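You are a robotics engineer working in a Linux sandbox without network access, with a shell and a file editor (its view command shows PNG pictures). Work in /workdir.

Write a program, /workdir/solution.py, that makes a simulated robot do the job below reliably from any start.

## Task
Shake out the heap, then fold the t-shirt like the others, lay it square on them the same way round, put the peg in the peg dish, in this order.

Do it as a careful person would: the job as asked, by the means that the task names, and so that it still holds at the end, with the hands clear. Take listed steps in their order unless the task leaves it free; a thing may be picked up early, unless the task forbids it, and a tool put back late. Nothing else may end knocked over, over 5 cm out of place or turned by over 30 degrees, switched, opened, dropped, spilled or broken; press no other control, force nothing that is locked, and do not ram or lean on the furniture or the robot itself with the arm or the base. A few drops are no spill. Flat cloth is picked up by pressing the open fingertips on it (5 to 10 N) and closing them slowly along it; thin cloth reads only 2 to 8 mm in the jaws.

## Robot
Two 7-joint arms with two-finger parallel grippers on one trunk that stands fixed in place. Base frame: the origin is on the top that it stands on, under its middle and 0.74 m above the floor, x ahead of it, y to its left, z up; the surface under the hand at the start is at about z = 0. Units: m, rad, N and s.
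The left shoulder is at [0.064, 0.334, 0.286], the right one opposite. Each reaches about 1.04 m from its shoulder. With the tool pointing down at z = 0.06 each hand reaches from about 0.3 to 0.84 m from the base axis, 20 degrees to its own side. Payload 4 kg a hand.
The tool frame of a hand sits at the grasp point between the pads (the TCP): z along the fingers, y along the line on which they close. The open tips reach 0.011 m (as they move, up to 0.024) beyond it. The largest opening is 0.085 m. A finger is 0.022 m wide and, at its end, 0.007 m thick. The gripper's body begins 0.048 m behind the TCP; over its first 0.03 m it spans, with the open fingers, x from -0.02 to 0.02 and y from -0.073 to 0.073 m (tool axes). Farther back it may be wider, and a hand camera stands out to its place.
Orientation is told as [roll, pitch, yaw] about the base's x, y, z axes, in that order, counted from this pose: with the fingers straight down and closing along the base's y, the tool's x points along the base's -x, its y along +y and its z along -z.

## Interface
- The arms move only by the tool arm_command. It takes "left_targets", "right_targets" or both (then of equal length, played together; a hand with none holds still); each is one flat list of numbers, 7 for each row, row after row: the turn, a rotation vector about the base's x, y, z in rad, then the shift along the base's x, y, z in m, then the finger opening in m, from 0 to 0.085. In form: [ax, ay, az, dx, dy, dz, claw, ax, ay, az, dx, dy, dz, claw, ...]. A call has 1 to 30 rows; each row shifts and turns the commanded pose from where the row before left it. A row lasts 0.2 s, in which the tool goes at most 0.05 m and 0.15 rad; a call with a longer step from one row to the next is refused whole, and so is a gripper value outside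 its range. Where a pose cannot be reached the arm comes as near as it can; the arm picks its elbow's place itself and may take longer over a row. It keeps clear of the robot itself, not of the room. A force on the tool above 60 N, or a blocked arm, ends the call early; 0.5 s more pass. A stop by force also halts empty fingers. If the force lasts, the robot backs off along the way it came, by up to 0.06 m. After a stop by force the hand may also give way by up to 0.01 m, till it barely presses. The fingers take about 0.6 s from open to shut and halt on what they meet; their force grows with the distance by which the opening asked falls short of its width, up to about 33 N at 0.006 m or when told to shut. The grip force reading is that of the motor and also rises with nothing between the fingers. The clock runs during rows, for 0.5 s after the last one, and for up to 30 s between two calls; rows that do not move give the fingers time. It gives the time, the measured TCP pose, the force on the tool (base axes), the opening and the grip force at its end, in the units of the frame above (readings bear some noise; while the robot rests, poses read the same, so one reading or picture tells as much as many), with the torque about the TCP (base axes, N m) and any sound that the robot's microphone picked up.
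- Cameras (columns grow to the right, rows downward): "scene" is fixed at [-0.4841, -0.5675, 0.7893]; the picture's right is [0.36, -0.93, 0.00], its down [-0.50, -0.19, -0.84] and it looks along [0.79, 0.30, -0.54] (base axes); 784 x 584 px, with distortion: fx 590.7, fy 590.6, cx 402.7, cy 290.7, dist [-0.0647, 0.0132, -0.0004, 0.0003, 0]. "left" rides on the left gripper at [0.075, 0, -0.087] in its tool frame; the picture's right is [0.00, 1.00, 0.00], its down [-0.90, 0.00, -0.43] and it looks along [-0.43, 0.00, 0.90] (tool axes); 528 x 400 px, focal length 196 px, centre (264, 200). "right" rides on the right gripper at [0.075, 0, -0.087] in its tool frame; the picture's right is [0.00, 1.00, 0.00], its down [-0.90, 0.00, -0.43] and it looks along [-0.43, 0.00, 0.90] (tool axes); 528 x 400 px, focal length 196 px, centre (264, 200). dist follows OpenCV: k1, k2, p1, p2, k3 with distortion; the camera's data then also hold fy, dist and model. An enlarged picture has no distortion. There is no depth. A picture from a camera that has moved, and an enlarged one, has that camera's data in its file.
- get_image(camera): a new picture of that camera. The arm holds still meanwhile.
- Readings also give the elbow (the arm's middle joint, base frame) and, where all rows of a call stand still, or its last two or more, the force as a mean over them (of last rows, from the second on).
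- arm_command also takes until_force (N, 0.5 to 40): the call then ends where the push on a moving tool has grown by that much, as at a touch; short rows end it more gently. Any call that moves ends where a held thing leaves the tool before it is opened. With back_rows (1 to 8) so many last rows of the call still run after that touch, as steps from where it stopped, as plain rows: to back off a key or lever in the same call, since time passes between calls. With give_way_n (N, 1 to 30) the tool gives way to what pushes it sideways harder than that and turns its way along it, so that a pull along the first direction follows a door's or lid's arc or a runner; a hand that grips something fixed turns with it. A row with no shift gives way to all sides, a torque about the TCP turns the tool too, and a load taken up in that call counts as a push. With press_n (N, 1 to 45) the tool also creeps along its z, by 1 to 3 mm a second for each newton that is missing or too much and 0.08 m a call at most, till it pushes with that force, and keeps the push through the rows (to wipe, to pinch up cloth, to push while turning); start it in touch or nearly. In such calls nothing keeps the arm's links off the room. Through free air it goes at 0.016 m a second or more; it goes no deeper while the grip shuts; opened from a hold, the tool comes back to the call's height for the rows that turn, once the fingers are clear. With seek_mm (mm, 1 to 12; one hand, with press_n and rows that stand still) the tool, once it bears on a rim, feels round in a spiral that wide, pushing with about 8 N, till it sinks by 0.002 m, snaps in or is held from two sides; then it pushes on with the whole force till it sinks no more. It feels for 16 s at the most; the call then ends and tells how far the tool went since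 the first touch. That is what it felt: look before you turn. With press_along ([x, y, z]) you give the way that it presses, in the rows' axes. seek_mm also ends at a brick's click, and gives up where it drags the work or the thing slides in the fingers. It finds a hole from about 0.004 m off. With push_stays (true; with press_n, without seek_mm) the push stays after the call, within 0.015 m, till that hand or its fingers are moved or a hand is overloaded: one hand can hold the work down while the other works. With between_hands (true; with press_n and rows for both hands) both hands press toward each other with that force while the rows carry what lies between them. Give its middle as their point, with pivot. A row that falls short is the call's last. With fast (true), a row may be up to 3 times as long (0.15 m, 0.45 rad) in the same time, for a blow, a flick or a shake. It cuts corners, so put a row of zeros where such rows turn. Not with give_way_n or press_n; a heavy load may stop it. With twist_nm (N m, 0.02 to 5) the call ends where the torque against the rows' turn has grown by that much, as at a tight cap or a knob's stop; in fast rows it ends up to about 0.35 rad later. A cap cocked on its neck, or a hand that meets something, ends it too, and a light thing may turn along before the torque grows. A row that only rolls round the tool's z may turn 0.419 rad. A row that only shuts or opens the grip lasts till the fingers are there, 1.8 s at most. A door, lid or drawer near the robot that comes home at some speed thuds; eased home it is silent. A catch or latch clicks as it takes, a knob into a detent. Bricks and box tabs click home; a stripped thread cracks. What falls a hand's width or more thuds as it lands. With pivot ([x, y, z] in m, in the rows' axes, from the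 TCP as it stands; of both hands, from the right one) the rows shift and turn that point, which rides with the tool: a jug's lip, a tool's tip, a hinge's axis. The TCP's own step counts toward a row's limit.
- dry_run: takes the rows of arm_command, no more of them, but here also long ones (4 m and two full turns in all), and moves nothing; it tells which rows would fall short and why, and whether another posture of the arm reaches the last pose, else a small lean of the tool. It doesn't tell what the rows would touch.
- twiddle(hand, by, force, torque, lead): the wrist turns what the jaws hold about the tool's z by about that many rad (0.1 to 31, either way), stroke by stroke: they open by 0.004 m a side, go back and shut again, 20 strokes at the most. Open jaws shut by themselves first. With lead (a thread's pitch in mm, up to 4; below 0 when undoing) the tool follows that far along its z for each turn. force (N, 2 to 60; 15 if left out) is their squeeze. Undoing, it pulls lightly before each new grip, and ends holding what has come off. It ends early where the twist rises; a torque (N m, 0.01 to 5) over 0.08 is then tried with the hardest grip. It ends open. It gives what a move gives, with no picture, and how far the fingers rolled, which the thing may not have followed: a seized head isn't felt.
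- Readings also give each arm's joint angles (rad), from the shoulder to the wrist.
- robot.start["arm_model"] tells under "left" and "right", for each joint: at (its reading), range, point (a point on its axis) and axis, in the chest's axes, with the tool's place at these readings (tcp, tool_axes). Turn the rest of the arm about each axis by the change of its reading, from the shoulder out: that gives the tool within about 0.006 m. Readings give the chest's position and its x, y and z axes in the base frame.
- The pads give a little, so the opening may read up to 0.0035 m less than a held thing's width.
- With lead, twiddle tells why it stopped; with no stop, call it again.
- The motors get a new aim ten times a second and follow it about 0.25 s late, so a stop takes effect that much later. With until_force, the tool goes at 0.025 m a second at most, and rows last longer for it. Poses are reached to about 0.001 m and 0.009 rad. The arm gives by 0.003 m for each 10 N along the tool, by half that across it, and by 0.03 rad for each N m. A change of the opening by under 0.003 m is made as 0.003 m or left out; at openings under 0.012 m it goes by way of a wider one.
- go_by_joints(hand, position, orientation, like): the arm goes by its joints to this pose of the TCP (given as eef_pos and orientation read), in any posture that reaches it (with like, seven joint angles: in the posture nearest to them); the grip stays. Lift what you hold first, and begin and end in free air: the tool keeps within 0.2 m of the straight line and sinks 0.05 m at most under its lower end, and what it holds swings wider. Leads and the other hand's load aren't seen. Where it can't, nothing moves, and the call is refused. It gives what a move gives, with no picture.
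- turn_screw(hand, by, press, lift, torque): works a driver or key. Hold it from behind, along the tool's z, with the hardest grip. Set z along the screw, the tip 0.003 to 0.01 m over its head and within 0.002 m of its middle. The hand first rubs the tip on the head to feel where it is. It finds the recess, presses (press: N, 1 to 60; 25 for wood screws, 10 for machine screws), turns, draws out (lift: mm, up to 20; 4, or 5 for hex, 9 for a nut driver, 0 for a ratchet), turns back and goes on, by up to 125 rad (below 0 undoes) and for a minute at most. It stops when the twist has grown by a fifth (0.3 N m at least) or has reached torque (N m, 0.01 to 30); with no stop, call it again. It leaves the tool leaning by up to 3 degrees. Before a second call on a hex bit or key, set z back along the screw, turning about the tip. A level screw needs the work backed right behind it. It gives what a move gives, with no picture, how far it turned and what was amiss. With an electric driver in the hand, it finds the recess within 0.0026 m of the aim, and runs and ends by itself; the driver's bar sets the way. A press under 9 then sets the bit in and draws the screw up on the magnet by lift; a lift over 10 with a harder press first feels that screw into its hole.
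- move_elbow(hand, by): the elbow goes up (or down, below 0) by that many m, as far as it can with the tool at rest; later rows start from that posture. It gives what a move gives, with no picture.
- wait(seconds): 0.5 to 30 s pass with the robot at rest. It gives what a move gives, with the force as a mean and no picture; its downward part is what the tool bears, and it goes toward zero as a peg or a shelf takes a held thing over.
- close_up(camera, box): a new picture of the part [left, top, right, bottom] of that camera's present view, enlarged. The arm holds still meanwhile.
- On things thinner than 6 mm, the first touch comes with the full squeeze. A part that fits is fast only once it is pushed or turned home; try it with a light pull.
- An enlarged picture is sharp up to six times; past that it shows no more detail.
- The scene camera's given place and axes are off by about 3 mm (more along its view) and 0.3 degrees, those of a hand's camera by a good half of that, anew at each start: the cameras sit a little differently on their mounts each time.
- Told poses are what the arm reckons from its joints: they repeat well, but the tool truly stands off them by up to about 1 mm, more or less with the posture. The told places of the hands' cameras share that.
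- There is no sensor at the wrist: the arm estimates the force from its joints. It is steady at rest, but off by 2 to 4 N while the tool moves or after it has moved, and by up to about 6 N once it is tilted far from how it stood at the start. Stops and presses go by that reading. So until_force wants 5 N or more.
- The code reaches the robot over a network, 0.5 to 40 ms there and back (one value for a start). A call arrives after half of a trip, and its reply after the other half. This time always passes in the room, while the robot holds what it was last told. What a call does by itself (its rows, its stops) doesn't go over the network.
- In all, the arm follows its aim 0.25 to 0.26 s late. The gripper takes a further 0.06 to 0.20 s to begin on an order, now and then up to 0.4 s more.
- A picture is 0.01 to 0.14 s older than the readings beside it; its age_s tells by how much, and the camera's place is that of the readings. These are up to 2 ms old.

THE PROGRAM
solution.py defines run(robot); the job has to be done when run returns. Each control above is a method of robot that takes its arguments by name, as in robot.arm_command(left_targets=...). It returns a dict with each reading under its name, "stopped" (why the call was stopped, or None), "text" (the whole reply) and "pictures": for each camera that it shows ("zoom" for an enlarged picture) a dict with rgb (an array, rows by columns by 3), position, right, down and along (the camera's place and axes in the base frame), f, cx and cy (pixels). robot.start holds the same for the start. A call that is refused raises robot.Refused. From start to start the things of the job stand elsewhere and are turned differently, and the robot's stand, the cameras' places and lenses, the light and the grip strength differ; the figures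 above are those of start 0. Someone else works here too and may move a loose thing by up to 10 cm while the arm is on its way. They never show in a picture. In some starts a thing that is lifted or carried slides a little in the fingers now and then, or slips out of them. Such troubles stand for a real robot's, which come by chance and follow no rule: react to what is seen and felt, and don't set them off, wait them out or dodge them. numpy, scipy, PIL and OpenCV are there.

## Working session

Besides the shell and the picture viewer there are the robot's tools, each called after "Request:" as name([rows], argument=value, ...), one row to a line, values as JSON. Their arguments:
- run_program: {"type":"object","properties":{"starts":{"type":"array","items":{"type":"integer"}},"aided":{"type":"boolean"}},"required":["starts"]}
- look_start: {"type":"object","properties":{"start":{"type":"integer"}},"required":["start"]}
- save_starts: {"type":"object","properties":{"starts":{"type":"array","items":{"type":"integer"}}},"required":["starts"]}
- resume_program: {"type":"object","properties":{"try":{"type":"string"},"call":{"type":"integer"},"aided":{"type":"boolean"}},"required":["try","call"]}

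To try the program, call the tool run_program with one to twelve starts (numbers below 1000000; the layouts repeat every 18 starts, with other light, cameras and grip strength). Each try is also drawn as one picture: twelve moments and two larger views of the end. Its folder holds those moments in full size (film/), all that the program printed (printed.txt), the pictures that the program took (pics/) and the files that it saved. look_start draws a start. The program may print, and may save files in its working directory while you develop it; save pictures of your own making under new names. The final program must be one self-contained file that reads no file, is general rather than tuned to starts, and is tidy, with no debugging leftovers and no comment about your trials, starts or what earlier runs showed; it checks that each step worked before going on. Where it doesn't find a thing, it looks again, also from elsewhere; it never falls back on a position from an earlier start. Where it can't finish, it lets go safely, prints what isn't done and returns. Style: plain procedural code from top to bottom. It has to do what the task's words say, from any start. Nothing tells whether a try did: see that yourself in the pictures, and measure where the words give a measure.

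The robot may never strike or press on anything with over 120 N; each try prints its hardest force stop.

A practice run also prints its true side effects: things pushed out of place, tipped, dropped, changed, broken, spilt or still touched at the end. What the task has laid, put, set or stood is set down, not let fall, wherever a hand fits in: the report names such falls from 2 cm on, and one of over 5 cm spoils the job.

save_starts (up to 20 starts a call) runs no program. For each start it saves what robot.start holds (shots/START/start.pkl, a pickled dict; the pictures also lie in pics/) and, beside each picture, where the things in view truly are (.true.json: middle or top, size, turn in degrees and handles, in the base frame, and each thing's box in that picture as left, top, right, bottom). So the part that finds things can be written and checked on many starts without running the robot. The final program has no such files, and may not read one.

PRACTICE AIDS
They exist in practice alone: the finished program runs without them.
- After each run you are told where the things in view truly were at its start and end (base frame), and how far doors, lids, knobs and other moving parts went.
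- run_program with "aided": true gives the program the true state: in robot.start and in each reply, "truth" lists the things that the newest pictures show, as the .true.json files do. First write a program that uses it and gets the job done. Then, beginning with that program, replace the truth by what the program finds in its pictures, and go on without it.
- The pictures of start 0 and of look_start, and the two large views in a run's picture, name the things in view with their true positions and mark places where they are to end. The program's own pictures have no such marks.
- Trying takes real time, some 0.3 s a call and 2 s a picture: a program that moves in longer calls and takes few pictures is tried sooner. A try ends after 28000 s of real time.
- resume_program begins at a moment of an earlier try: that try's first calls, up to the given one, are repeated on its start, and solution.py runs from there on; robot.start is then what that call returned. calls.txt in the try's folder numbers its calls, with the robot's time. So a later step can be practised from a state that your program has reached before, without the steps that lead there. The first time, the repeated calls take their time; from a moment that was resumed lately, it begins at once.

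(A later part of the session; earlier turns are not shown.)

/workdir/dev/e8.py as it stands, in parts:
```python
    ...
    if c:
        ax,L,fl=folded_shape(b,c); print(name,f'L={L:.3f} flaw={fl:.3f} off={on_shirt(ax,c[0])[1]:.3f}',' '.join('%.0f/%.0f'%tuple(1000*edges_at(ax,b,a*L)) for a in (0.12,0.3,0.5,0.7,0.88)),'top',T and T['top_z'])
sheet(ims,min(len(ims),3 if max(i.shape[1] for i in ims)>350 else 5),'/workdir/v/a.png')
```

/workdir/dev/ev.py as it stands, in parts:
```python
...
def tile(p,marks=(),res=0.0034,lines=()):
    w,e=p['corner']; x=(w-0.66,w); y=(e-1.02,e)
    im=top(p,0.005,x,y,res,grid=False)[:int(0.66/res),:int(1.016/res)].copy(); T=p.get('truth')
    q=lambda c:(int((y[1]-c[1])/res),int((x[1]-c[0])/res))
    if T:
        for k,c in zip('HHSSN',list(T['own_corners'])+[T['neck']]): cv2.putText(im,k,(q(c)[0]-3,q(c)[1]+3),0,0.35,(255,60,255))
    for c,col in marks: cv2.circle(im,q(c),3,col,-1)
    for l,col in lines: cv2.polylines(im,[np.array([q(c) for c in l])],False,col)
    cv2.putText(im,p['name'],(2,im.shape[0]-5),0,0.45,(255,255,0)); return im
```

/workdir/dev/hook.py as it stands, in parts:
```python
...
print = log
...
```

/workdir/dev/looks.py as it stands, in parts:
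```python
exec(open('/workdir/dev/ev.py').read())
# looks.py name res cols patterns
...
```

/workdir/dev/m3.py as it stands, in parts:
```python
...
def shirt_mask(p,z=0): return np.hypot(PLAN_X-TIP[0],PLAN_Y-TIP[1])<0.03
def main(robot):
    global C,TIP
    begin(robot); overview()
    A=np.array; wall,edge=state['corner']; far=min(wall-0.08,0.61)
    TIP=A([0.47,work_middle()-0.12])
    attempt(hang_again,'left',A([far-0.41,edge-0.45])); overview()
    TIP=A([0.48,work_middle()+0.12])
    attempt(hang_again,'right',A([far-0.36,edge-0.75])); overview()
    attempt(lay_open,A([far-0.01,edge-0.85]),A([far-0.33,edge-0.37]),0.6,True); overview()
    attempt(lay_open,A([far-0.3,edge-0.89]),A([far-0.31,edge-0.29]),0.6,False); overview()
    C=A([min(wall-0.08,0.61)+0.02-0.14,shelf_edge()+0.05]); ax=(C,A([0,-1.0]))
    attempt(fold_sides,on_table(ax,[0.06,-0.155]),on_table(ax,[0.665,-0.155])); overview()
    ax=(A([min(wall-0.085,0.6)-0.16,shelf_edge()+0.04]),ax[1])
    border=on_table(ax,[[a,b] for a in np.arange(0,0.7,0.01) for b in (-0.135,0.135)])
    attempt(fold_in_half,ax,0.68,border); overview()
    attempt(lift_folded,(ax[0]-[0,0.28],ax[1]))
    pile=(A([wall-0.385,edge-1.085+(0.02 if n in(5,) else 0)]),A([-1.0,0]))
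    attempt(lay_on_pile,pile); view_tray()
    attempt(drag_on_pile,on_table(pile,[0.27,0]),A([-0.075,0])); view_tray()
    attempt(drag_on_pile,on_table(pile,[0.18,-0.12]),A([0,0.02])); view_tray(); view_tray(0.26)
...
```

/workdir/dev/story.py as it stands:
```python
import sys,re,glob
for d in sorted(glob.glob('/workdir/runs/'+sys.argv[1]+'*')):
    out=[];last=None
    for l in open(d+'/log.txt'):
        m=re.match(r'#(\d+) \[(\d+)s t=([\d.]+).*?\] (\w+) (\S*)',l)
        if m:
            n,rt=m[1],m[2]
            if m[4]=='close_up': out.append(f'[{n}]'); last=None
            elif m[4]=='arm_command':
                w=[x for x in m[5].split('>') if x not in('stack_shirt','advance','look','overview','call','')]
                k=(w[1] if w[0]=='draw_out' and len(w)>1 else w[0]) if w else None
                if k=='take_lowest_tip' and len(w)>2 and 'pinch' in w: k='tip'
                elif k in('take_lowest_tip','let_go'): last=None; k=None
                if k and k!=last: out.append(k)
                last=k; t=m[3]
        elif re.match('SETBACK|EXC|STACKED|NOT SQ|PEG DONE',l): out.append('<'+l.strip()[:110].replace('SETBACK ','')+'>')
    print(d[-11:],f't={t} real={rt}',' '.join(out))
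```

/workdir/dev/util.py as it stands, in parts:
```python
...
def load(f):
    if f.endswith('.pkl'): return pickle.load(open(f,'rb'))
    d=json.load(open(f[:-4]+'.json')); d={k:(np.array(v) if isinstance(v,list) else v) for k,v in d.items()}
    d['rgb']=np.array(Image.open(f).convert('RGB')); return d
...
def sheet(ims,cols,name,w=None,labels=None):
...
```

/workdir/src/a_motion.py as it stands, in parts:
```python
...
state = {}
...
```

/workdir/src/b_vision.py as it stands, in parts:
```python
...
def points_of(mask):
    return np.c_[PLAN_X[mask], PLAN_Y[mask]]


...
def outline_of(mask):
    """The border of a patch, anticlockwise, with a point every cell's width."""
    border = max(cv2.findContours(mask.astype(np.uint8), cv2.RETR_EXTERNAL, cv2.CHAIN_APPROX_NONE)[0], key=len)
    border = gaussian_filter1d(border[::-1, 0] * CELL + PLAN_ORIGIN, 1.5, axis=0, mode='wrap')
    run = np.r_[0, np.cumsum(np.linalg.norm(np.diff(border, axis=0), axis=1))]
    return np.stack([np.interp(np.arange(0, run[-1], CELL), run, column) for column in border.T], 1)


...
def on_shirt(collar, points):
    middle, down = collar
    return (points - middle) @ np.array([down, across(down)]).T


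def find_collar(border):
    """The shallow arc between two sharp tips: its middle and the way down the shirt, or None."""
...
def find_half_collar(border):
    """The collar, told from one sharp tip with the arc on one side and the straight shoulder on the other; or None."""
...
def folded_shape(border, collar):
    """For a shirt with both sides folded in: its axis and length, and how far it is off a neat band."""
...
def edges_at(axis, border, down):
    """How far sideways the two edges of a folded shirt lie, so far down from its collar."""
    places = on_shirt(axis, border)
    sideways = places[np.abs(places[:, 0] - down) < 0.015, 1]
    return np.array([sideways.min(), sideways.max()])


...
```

View /workdir/v/a.png

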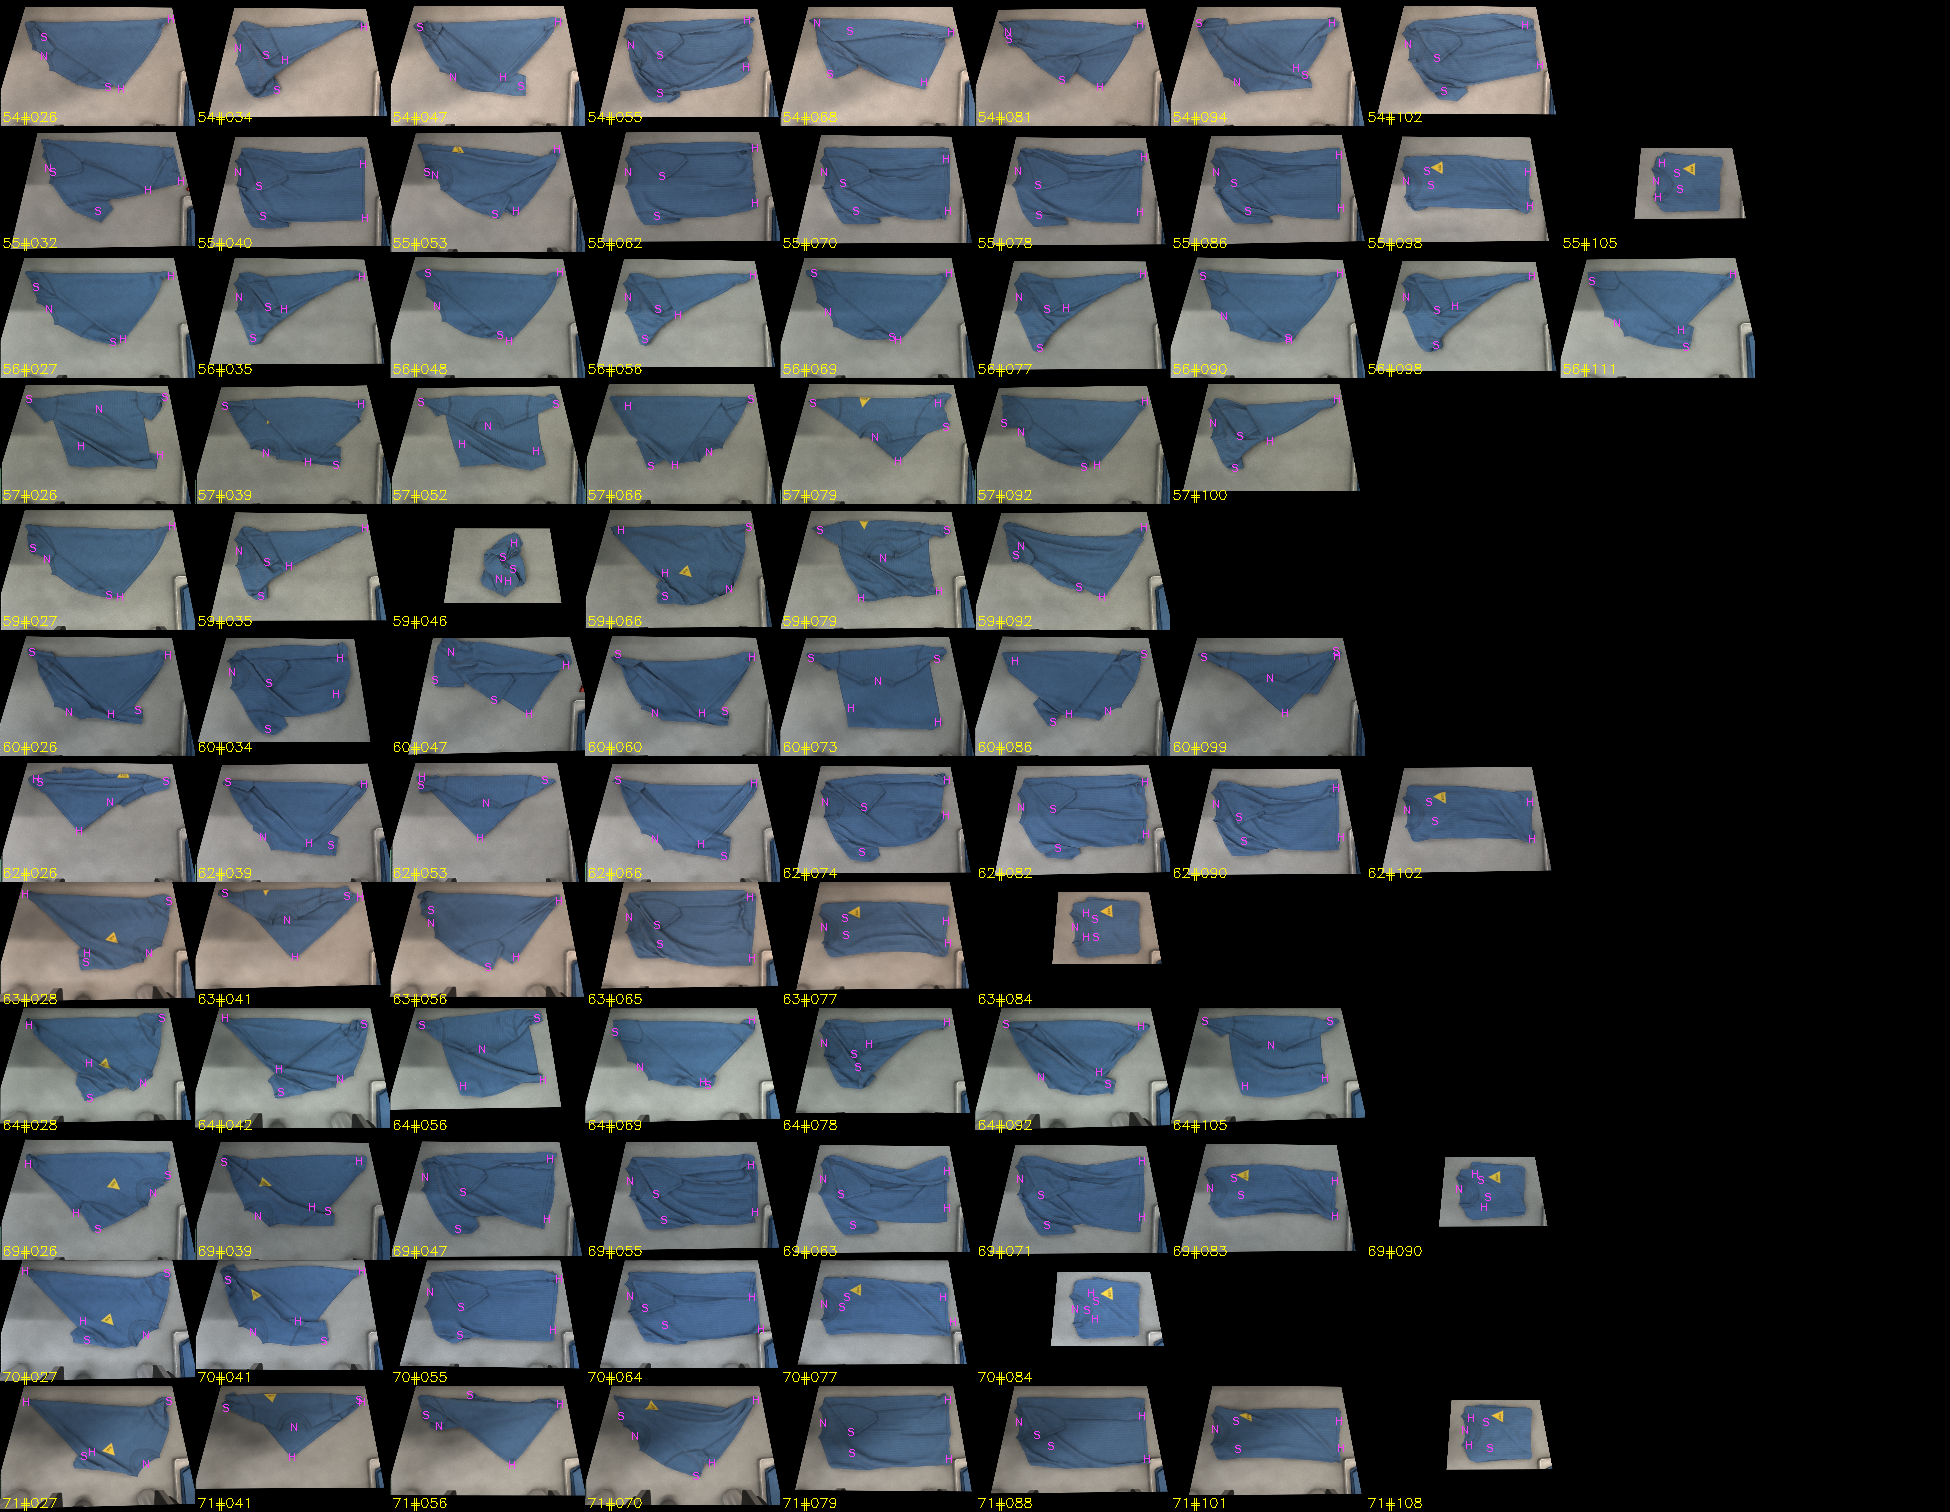

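```bash
cd /workdir; sed -i "s/not in('stack_shirt',/not in('keep_at','begin','survey','stack_shirt',/" dev/story.py; cat > dev/big.py <<'EOF'
exec(open('/workdir/dev/ev.py').read())
# big.py res cols run start#n ...
res,cols=float(sys.argv[1]),int(sys.argv[2]); ims=[]
for a in sys.argv[4:]:
    s,n=a.split('#'); f=glob.glob(f'/workdir/runs/{sys.argv[3]}_start{s}/p{int(n):03d}*')[0]
    p=load(f); state['corner']=p['corner']; state['tray']=p['corner']-[0.36,0.925]; m=shirt_mask(p); b=outline_of(m); c=find_collar(b) or find_half_collar(b)
    q=points_of(m); lo,hi=q.min(0)-0.02,q.max(0)+0.02
    im=top(p,0.005,(lo[0],hi[0]),(lo[1],hi[1]),res,grid=False); im=np.clip((im.astype(float)-np.median(top(p,0.005,*[(v-0.05,v+0.05) for v in q.mean(0)],0.002,False),axis=(0,1)))*2.2+[70,100,140],0,255).astype('u1')
    cv2.putText(im,a,(2,12),0,0.45,(255,0,0)); T=p.get('truth'); px=lambda x:(int((hi[1]-x[1])/res),int((hi[0]-x[0])/res))
    if T:
        for k,x in zip('HHSSN',list(T['own_corners'])+[T['neck']]): cv2.putText(im,k,(px(x)[0]-3,px(x)[1]+3),0,0.35,(255,60,255))
    ims.append(im)
    if c:
        cv2.line(im,px(c[0]),px(c[0]+0.06*c[1]),(0,255,0)); ax,L,fl=folded_shape(b,c)
        if fl<0.08: print(a,f'L={L:.3f} flaw={fl:.3f} off={on_shirt(ax,c[0])[1]:.3f}',' '.join('%.0f/%.0f'%tuple(1000*edges_at(ax,b,a*L)) for a in (0.12,0.3,0.5,0.7,0.88)),'top',T and T['top_z'])
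sheet(ims,cols,'/workdir/v/a.png')
EOF
python dev/big.py 0.002 4 027 57#39 60#60 62#39 64#92 54#47 62#66 69#39 70#41 54#55 60#34 55#40 62#74 56#35 55#62 69#63 71#79; python dev/story.py 027 | sed 's/real=[0-9]* //; s/take_heap tip tip lay_out/HEAP/; s/hang_again/R/g; s/lay_open/O/g; s/ tip//g' | cut -c10-330
```

```text
55#62 L=0.666 flaw=0.073 off=0.068 -208/205 -212/206 -189/200 -195/194 -182/185 top 0.045
71#79 L=0.681 flaw=0.057 off=0.057 -179/192 -192/186 -186/185 -185/186 -181/184 top 0.04
54 t=282.2 view_tray [6] HEAP [26] O [34] R [47] O [55] R [68] R [81] R [94] O [102] <NOT SQ TIME>
55 t=271.7 view_tray [6] take_heap lay_out [32] O [40] R [53] O [62] O [70] O [78] O [86] fold_sides [98] fold_in_half [105] <NOT SQ TIME>
56 t=302.4 view_tray [6] HEAP [27] O [35] R [48] O [56] R [69] O [77] R [90] O [98] R [111] <NOT SQ TIME>
57 t=279.9 view_tray [6] HEAP [26] R [39] R [52] R [66] R [79] R [92] O [100] <NOT SQ TIME>
59 t=271.0 view_tray [6] HEAP [27] O [35] R <stopped in row 11 (right hand): the held thing left the tool; the commanded pose is now the measured o> put_down [46] take_heap lay_out [66] R [79] R [92] <the left arm has no clear way> put_down [96] <NOT SQ TIME>
60 t=286.1 view_tray [6] HEAP [26] O [34] R [47] R [60] R [73] R [86] R [99] <NOT SQ TIME>
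62 t=285.9 view_tray [6] HEAP [26] R [39] R [53] R [66] O [74] O [82] O [90] fold_sides [102] <NOT SQ TIME>
63 t=311.7 view_tray [7] HEAP [28] R [41] R [56] O [65] fold_sides [77] fold_in_half [84] view_tray [89] lift_folded lay_on_pile square_on_pile [103] square_on_pile [110] square_on_pile [117] <STACKED> put_peg_away <PEG DONE>
64 t=302.9 view_tray [7] HEAP [28] R [42] R [56] R [69] O [78] R [92] R [105] <NOT SQ TIME>
69 t=307.7 view_tray [6] HEAP [26] R [39] O [47] O [55] O [63] O [71] fold_sides [83] fold_in_half [90] view_tray [95] lift_folded lay_on_pile square_on_pile [109] square_on_pile [116] <STACKED> put_peg_away <PEG DONE>
70 t=265.6 view_tray [6] HEAP [27] R [41] O <a hand fell short> put_down [46] O [55] O [64] fold_sides [77] fold_in_half [84] view_tray [89] lift_folded lay_on_pile square_on_pile [103] <NOT SQUARE> put_peg_away <the peg or its dish is not in sight> put_down put_peg_away <the peg or its dish is not in sight> put_down pu
71 t=284.0 view_tray [7] HEAP [27] R [41] R [56] R [70] O [79] O [88] fold_sides [101] fold_in_half [108] <NOT SQ TIME>
```

View /workdir/v/a.png

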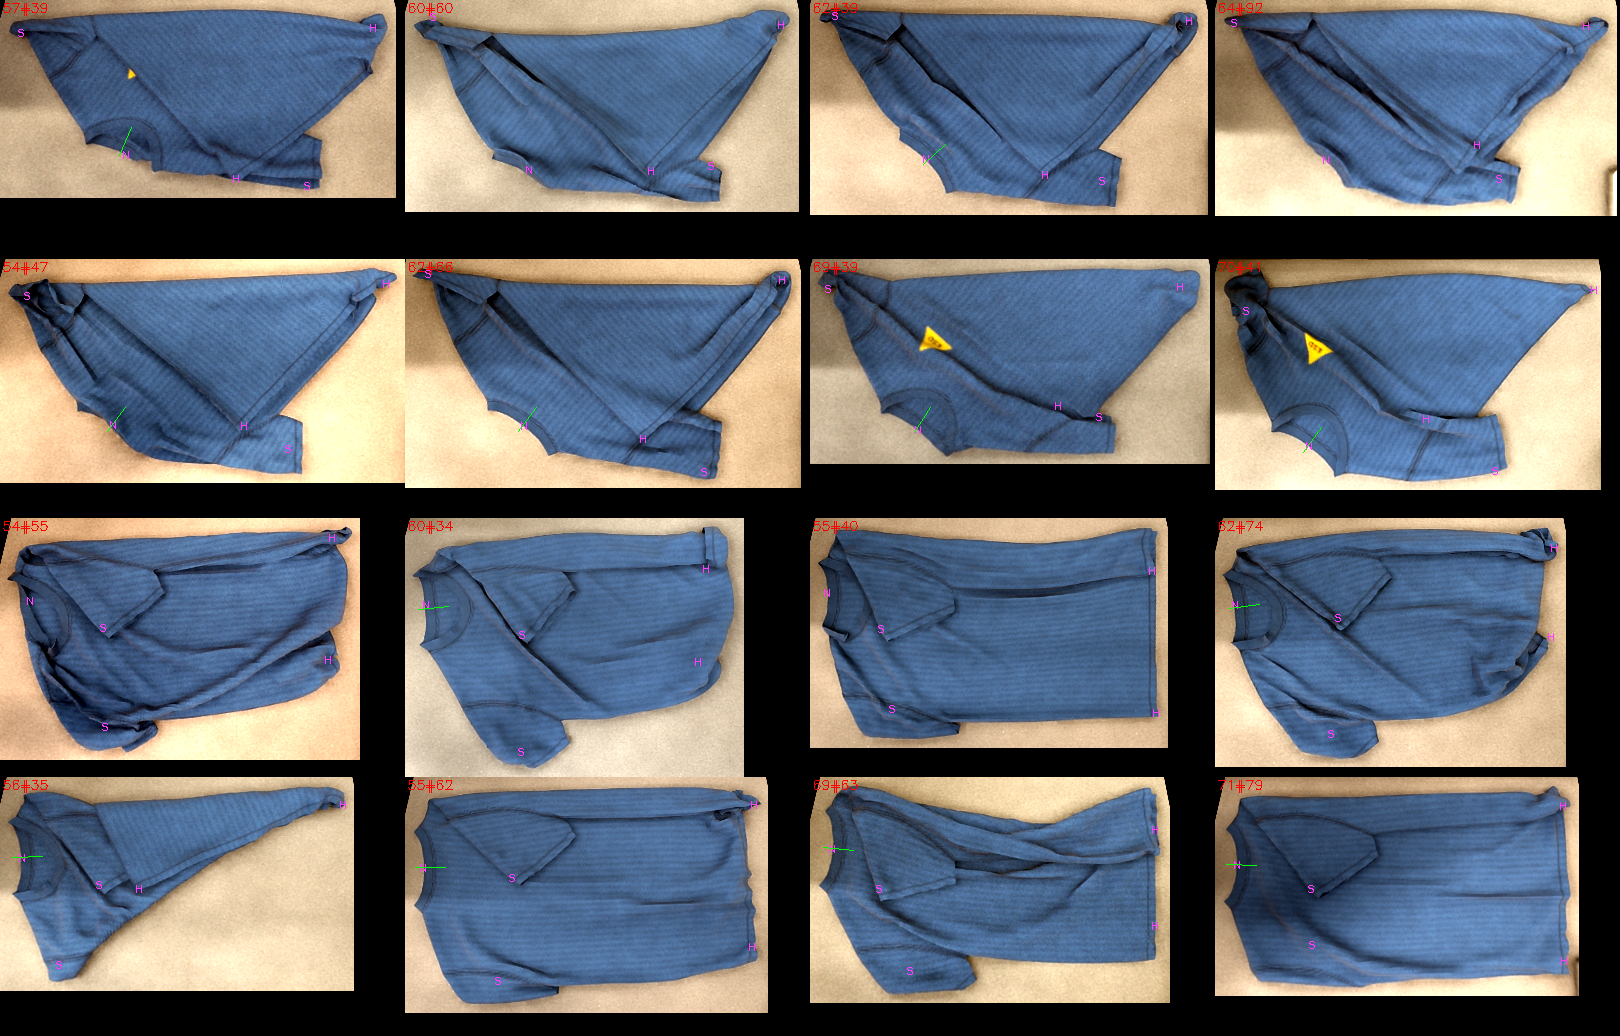

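```bash
cd /workdir && wc -l src/* && cat src/a_motion.py
```

```text
  297 src/a_motion.py
  291 src/b_vision.py
  222 src/c_unfold.py
   96 src/d_fold.py
  200 src/f_job.py
 1106 total
import cv2
import numpy as np
from scipy.ndimage import gaussian_filter1d, maximum_filter1d
from scipy.optimize import least_squares
from scipy.spatial.transform import Rotation

HANDS = ('left', 'right')
OTHER = {'left': 'right', 'right': 'left'}
SHOULDER = {'left': np.array([0.06, 0.33, 0.286]), 'right': np.array([0.06, -0.33, 0.286])}
LINKS = (0, 0, 0.4208, 0, 0.3143, 0, 0.3095)
JOINT_LIMITS = np.array([3.05, 2.2, 3.05, 2.53, 3.05, 2.04, 3.05])
ARM_RADII = np.array([0.06, 0.065, 0.07, 0.07, 0.07, 0.06] + [0.047] * 7 + [0.03, 0.02, 0.02, 0.012])
POSTS = np.concatenate([np.linspace([0, 0, 0.03], [-0.19, 0, 0.95], 10)]
                       + [np.linspace(top * [1, 1, 0.1], top, 4) for top in SHOULDER.values()])
OPEN = 0.085
ELBOW_ASIDE = {'left': -0.06, 'right': 0}

# How firmly a waypoint keeps its lean along and across the jaws' travel, and its yaw.
LOOSE, STEADY, PINCH, AIMED, FIXED = (0.1, 0.1, 0.15), (0.5, 0.25, 2), (8, 0.4, 8), (3, 3, 3), (30, 30, 30)

state = {}


class Setback(Exception):
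    """A step did not work out; the job goes on from a fresh look."""


# ---------------------------------------------------------------- arms
# A pose is [x, y, z, lean x, lean y, yaw, opening]: the hand is yawed, then its tip is leaned toward (lean x, lean y).

def unit(vector):
    return np.asarray(vector, float) / np.linalg.norm(vector)


def across(vector):
    return np.array([-vector[1], vector[0]])


def heading(vector):
    return np.arctan2(vector[1], vector[0])


def turn_of(poses):
    poses = np.reshape(poses, (-1, 7))
    lean = np.c_[poses[:, 4], -poses[:, 3], 0 * poses[:, 3]]
    return Rotation.from_rotvec(lean) * Rotation.from_rotvec(poses[:, 5:6] * [0, 0, 1])


def take_reading(reply):
    state['reply'] = reply
    for hand in HANDS:
        turn = Rotation.from_euler('xyz', reply[hand + '_orientation'])
        tip = turn.apply([0, 0, -1])
        lean = tip[:2] / np.sinc(np.arccos(np.clip(-tip[2], -1, 1)) / np.pi)
        yaw = (Rotation.from_rotvec([lean[1], -lean[0], 0]).inv() * turn).as_rotvec()[2]
        yaw += 2 * np.pi * np.round((state[hand][5] - yaw) / (2 * np.pi))
        state[hand] = np.r_[reply[hand + '_eef_pos'], lean, yaw, state[hand][6]]


def arm_frames(hand, joints):
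    """Joint points, joint axes, tool point and tool axes for a batch of joint angles."""
    side = 1 if hand == 'left' else -1
    x, y, z = np.eye(3)[:, None] + np.zeros((len(joints), 3))
    point = SHOULDER[hand] + 0 * x
    signs = np.array([-side, 1, side, 1, side, 1, side])
    cos, sin = np.cos(joints * signs).T[..., None], np.sin(joints * signs).T[..., None]
    points, axes = [], []
    for i in range(7):
        points.append(point)
        if i % 2:
            axes.append(y)
            x, z = cos[i] * x - sin[i] * z, cos[i] * z + sin[i] * x
        else:
            axes.append(signs[i] * z)
            x, y = cos[i] * x + sin[i] * y, cos[i] * y - sin[i] * x
            point = point + LINKS[i] * z
    return np.stack(points, 1), np.stack(axes, 1), point, np.stack([-x, -y, z], 2)


def arm_spheres(hand, joints, opening):
    points, _, tcp, tool = arm_frames(hand, joints)
    shoulder, elbow, wrist = points[:, 1], points[:, 3], points[:, 5]
    spheres = [shoulder + (elbow - shoulder) * k for k in (0.3, 0.48, 0.6, 0.72, 0.85, 1)]
    spheres += [elbow + (wrist - elbow) * k for k in (0.25, 0.5, 0.75, 1)]
    spheres += [tcp + tool @ np.array(k) for k in ([0, 0, -0.24], [0, 0, -0.17], [0, 0, -0.1], [0.08, 0, -0.1])]
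    spheres += [tcp - 0.055 * tool[..., 2] + k * (0.025 + 0.35 * opening[:, None]) * tool[..., 1] for k in (-1, 1)]
    return np.stack(spheres + [tcp], 1)


def follow(hand, paths):
    """Joint angles with which the arm follows each of a batch of pose paths, moving its joints least."""
    goals = turn_of(paths).as_matrix().reshape(paths.shape[:2] + (3, 3)) * [-1, 1, -1]
    joints = np.tile(state['reply'][hand + '_joint angles'], (len(paths), 1))
    offset = arm_frames(hand, joints[:1])[2] - state[hand][:3]
    course = []
    for k in list(range(paths.shape[1])) + [-1]:
        points, axes, tcp, tool = arm_frames(hand, joints)
        spin = goals[:, k] @ tool.transpose(0, 2, 1)
        spin = spin[:, [2, 0, 1], [1, 2, 0]] - spin[:, [1, 2, 0], [2, 0, 1]]
        error = np.concatenate([paths[:, k, :3] + offset - tcp, 0.15 * spin], 1)
        jacobian = np.concatenate([np.cross(axes, tcp[:, None] - points), 0.3 * axes], 2)
        normal = jacobian.transpose(0, 2, 1) @ jacobian + 3e-4 * np.eye(6)
        joints = joints + (jacobian @ np.linalg.solve(normal, error[..., None]))[..., 0]
        course.append(joints)
    return np.stack(course[:-2] + course[-1:], 1)


def room_clearance(spheres):
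    """Gap between each sphere of an arm and the shelf, the neighbouring bench, the walls and the table."""
    wall, edge = state['corner']
    gaps = [wall + np.interp(spheres[..., 2], [0.05, 0.4], [0.012, -0.02]) - spheres[..., 0],
            spheres[..., 1] - edge + 1.36, spheres[..., 2] + 0.03]
    for low, high in (([wall - 0.365, edge - 0.255, 0.36], [2, 2, 0.38]), ([wall - 0.35, edge - 0.24, 0.38], [2, 2, 0.47]),
                      ([wall - 0.15, edge - 0.24, 0.27], [2, 2, 0.36]), ([wall - 0.5, edge + 0.02, 0], [2, 2, 0.2])):
        outside = np.maximum(low - spheres, spheres - high)
        gaps.append(np.linalg.norm(np.maximum(outside, 0), axis=-1) + np.minimum(outside.max(-1), 0))
    return np.min(gaps, 0) - ARM_RADII


def nearest(spheres, others):
    squares = np.square(others).sum(-1)[:, None] - 2 * spheres @ others.transpose(0, 2, 1)
    return np.sqrt(squares.min(-1) + np.square(spheres).sum(-1) + 1e-9)


def wrists_of(hand, poses):
    """Where the wrist stands from its shoulder."""
    return poses[..., :3] + LINKS[6] * turn_of(poses).apply([0, 0, 1]).reshape(poses.shape[:-1] + (3,)) - SHOULDER[hand]


def strain(hand, paths, others):
    """Residuals that grow where paths come near limits, singular postures, the room or the other arm."""
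    joints = follow(hand, paths)
    count, steps = joints.shape[:2]
    spheres = arm_spheres(hand, joints.reshape(-1, 7), paths[..., 6].ravel()).reshape(count, steps, -1, 3)
    wrist = wrists_of(hand, paths)
    span = np.linalg.norm(wrist, axis=-1)
    arm_gap = nearest(spheres, others) - ARM_RADII
    post_gap = (nearest(spheres, POSTS[None]) - ARM_RADII)[..., 4:]
    excess = [40 * (span - 0.715), 40 * (0.27 - span), 4 * (np.abs(joints) - JOINT_LIMITS + 0.15),
              1.0 * (0.45 - joints[..., 5]), 3 * (0.18 - np.linalg.norm(wrist[..., :2], axis=-1)),
              2 * (np.linalg.norm(paths[..., 3:5], axis=-1) - 1.6), 30 * (0.035 - room_clearance(spheres)),
              30 * (0.09 - arm_gap), 30 * (0.08 - post_gap)]
    motion = np.diff(joints, axis=1, prepend=np.tile(state['reply'][hand + '_joint angles'], (count, 1, 1)))
    outward = wrist[:, -1, :2] / np.linalg.norm(wrist[:, -1, :2], axis=1, keepdims=True)
    elbow = spheres[:, -1, 5, :2] - SHOULDER[hand][:2]
    posture = [2.5 * (outward[:, 0] * elbow[:, 1] - outward[:, 1] * elbow[:, 0] - ELBOW_ASIDE[hand])]
    parts = [np.maximum(part, 0) for part in excess] + [0.8 * motion] + posture
    return np.concatenate([part.reshape(count, -1) for part in parts], 1), spheres


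def plan(hand, knots, firmness, samples, others):
    """Choose lean and yaw at the knots, as near the wanted ones as the arm and the room allow."""
    places = np.concatenate([k + np.arange(1, n + 1) / n for k, n in enumerate(samples)])
    blend = np.maximum(1 - np.abs(places[:, None] - np.arange(len(knots))), 0)
    cos, sin = np.cos(knots[1:, 5]), np.sin(knots[1:, 5])

    def changed(changes):
        trial = np.tile(knots, (len(changes), 1, 1))
        trial[:, 1:, 3:6] += changes.reshape(len(changes), -1, 3)
        return trial

    def residuals(changes):
        x, y, yaw = changes.reshape(len(changes), -1, 3).transpose(2, 0, 1)
        wanted = np.stack([cos * y - sin * x, cos * x + sin * y, yaw], -1) * firmness
        return np.c_[strain(hand, blend @ changed(changes), others)[0], wanted.reshape(len(changes), -1)]

    def slopes(change):
        values = residuals(change + np.r_[np.zeros((1, len(change))), 0.01 * np.eye(len(change))])
        return (values[1:] - values[0]).T / 0.01

    share = np.where(firmness[:, 1] < 1, np.clip(0.35 + 1.3 * (knots[1:, 2] - 0.3), 0.35, 1), 0)
    leans = [(0, 0, 0)] + [(r * np.cos(a), r * np.sin(a), 0) for r in (0.7, 1.3) for a in np.arange(10) * np.pi / 5]
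    outward = (knots[1:, :3] - SHOULDER[hand]) * [1, 1, 0]
    reaching = np.arange(0, 1.5, 0.05)[:, None, None] * outward / np.linalg.norm(outward, axis=1, keepdims=True)
    spans = np.linalg.norm(wrists_of(hand, changed(reaching)[:, 1:]), axis=-1)
    reaching = reaching[np.argmin(np.maximum(spans, 0.7), axis=0), np.arange(len(outward))]
    guesses = np.array([(np.outer(share, lean) + reaching).ravel() for lean in leans])
    guess = guesses[np.argmin(np.square(residuals(guesses)).sum(1))]
    best = least_squares(lambda change: residuals(change[None])[0], guess, slopes, max_nfev=14, ftol=0.01).x
    knots = changed(best[None])[0]
    return knots, strain(hand, (blend @ knots)[None], others)[1][0]


def to(point=None, z=None, yaw=None, lean=(0, 0), grip=None, firm=LOOSE):
    """A waypoint; what is left out stays as it was at the waypoint before."""
    pose = np.full(7, np.nan)
    if point is not None:
        pose[:len(point)] = point
    for index, value in ((2, z), (slice(3, 5), lean), (5, yaw), (6, grip)):
        if value is not None:
            pose[index] = value
    return pose, firm


def route(left=None, right=None, speed=0.5):
    """Poses, one for each row, that lead the hands through their waypoints together."""
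    wishes = {hand: points for hand, points in (('right', right), ('left', left)) if points}
    knots = {}
    for hand, points in wishes.items():
        knots[hand] = [state[hand]]
        for pose, _ in points:
            knots[hand].append(np.where(np.isnan(pose), knots[hand][-1], pose))
        knots[hand] = np.array(knots[hand])

    def longest(columns):
        return np.max([np.linalg.norm(np.diff(k[:, columns], axis=0), axis=1) for k in knots.values()], 0)

    samples = np.ceil(np.maximum(longest(slice(0, 3)) / 0.06, longest(slice(5, 6)) / 0.3) + 1.01).astype(int)
    bodies = {hand: arm_spheres(hand, np.array([state['reply'][hand + '_joint angles']]), state[hand][6:])
              for hand in HANDS}
    order = list(wishes)
    if len(order) == 2:
        bodies['left'] = bodies['left'] * 0 + SHOULDER['left']
        order.append('right')
    wanted = dict(knots)
    for step, hand in enumerate(order):
        if step == 2 and (nearest(bodies['left'], bodies['right']) - ARM_RADII).min() > 0.085:
            break
        firmness = np.array([firm for _, firm in wishes[hand]], float)
        knots[hand], bodies[hand] = plan(hand, wanted[hand], firmness, samples, bodies[OTHER[hand]])
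    for hand in wishes:
        if room_clearance(bodies[hand]).min() < min(0.003, room_clearance(bodies[hand][0]).min() - 0.003):
            raise Setback(f'the {hand} arm has no clear way')
    gaps = np.linalg.norm(bodies['left'][:, :, None] - bodies['right'][:, None], axis=-1) - ARM_RADII - ARM_RADII[:, None]
    if gaps.min() < min(0.005, gaps[0].min() - 0.003):
        raise Setback('the arms would meet')
    counts = np.maximum(longest(slice(0, 3)) / (0.2 * np.array(speed)), longest(slice(3, 6)) / 0.3)
    counts = np.maximum(np.ceil(counts - 0.05), 1).astype(int)
    return {hand: np.concatenate([np.linspace(k[i], k[i + 1], n + 1)[1:] for i, n in enumerate(counts)])
            for hand, k in knots.items()}


def extend(paths, shifts, grips=None):
    """Append rows that shift all the hands alike and may change their opening."""
    longer = {}
    for hand, path in paths.items():
        rows = np.tile(path[-1], (len(shifts), 1))
        rows[:, :3] += np.cumsum(shifts, axis=0)
        if grips is not None:
            rows[:, 6] = grips
        longer[hand] = np.r_[path, rows]
    return longer


def staying(*hands):
    return {hand: state[hand][None] for hand in hands}


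def play(paths):
    """Run the poses on the robot; a call that ends early is a setback."""
    length = len(next(iter(paths.values())))
    for first in range(0, length, 30):
        targets, goals = {}, {}
        for hand, path in paths.items():
            poses = np.r_[[path[first - 1] if first else state[hand]], path[first:first + 30]]
            turns = (turn_of(poses[1:]) * turn_of(poses[:-1]).inv()).as_rotvec()
            targets[hand + '_targets'] = np.c_[turns, np.diff(poses[:, :3], axis=0), poses[1:, 6]].ravel().tolist()
            goals[hand] = poses[-1]
        reply = state['robot'].arm_command(fast=True, **targets)
        state.update(goals)
        take_reading(reply)
        if reply['stopped']:
            raise Setback(reply['stopped'])
        if any(np.linalg.norm(state[hand][:3] - goal[:3]) > 0.025 for hand, goal in goals.items()):
            raise Setback('a hand fell short')


def move(left=None, right=None, speed=0.5):
    play(route(left, right, speed))


def take_posture(hand, waypoint, like):
    """Go to a waypoint by the joints, so that the elbow ends on a chosen side."""
    pose = waypoint[0]
    state[hand][5] = pose[5]
    angles = turn_of(pose)[0].as_euler('xyz').tolist()
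    take_reading(state['robot'].go_by_joints(hand=hand, position=pose[:3].tolist(), orientation=angles, like=like))


def holds(hand):
    return state[hand][6] == 0 and state['reply'][hand + '_grip_width'] > 0.0007


def check_holds(*hands):
    for hand in hands:
        if not holds(hand):
            raise Setback(f'the {hand} hand has no cloth')


def jaw_yaw(hand, point, direction, wanted=None):
    """The yaw that makes the jaws travel along a direction and keeps the wrist far from its stops."""
    if wanted is None:
        wanted = heading(np.asarray(point)[:2] - SHOULDER[hand][:2]) + np.pi - 0.5 * (hand == 'left')
    yaw = heading(direction) + np.pi / 2
    return yaw + np.pi * np.round((wanted - yaw) / np.pi)
```

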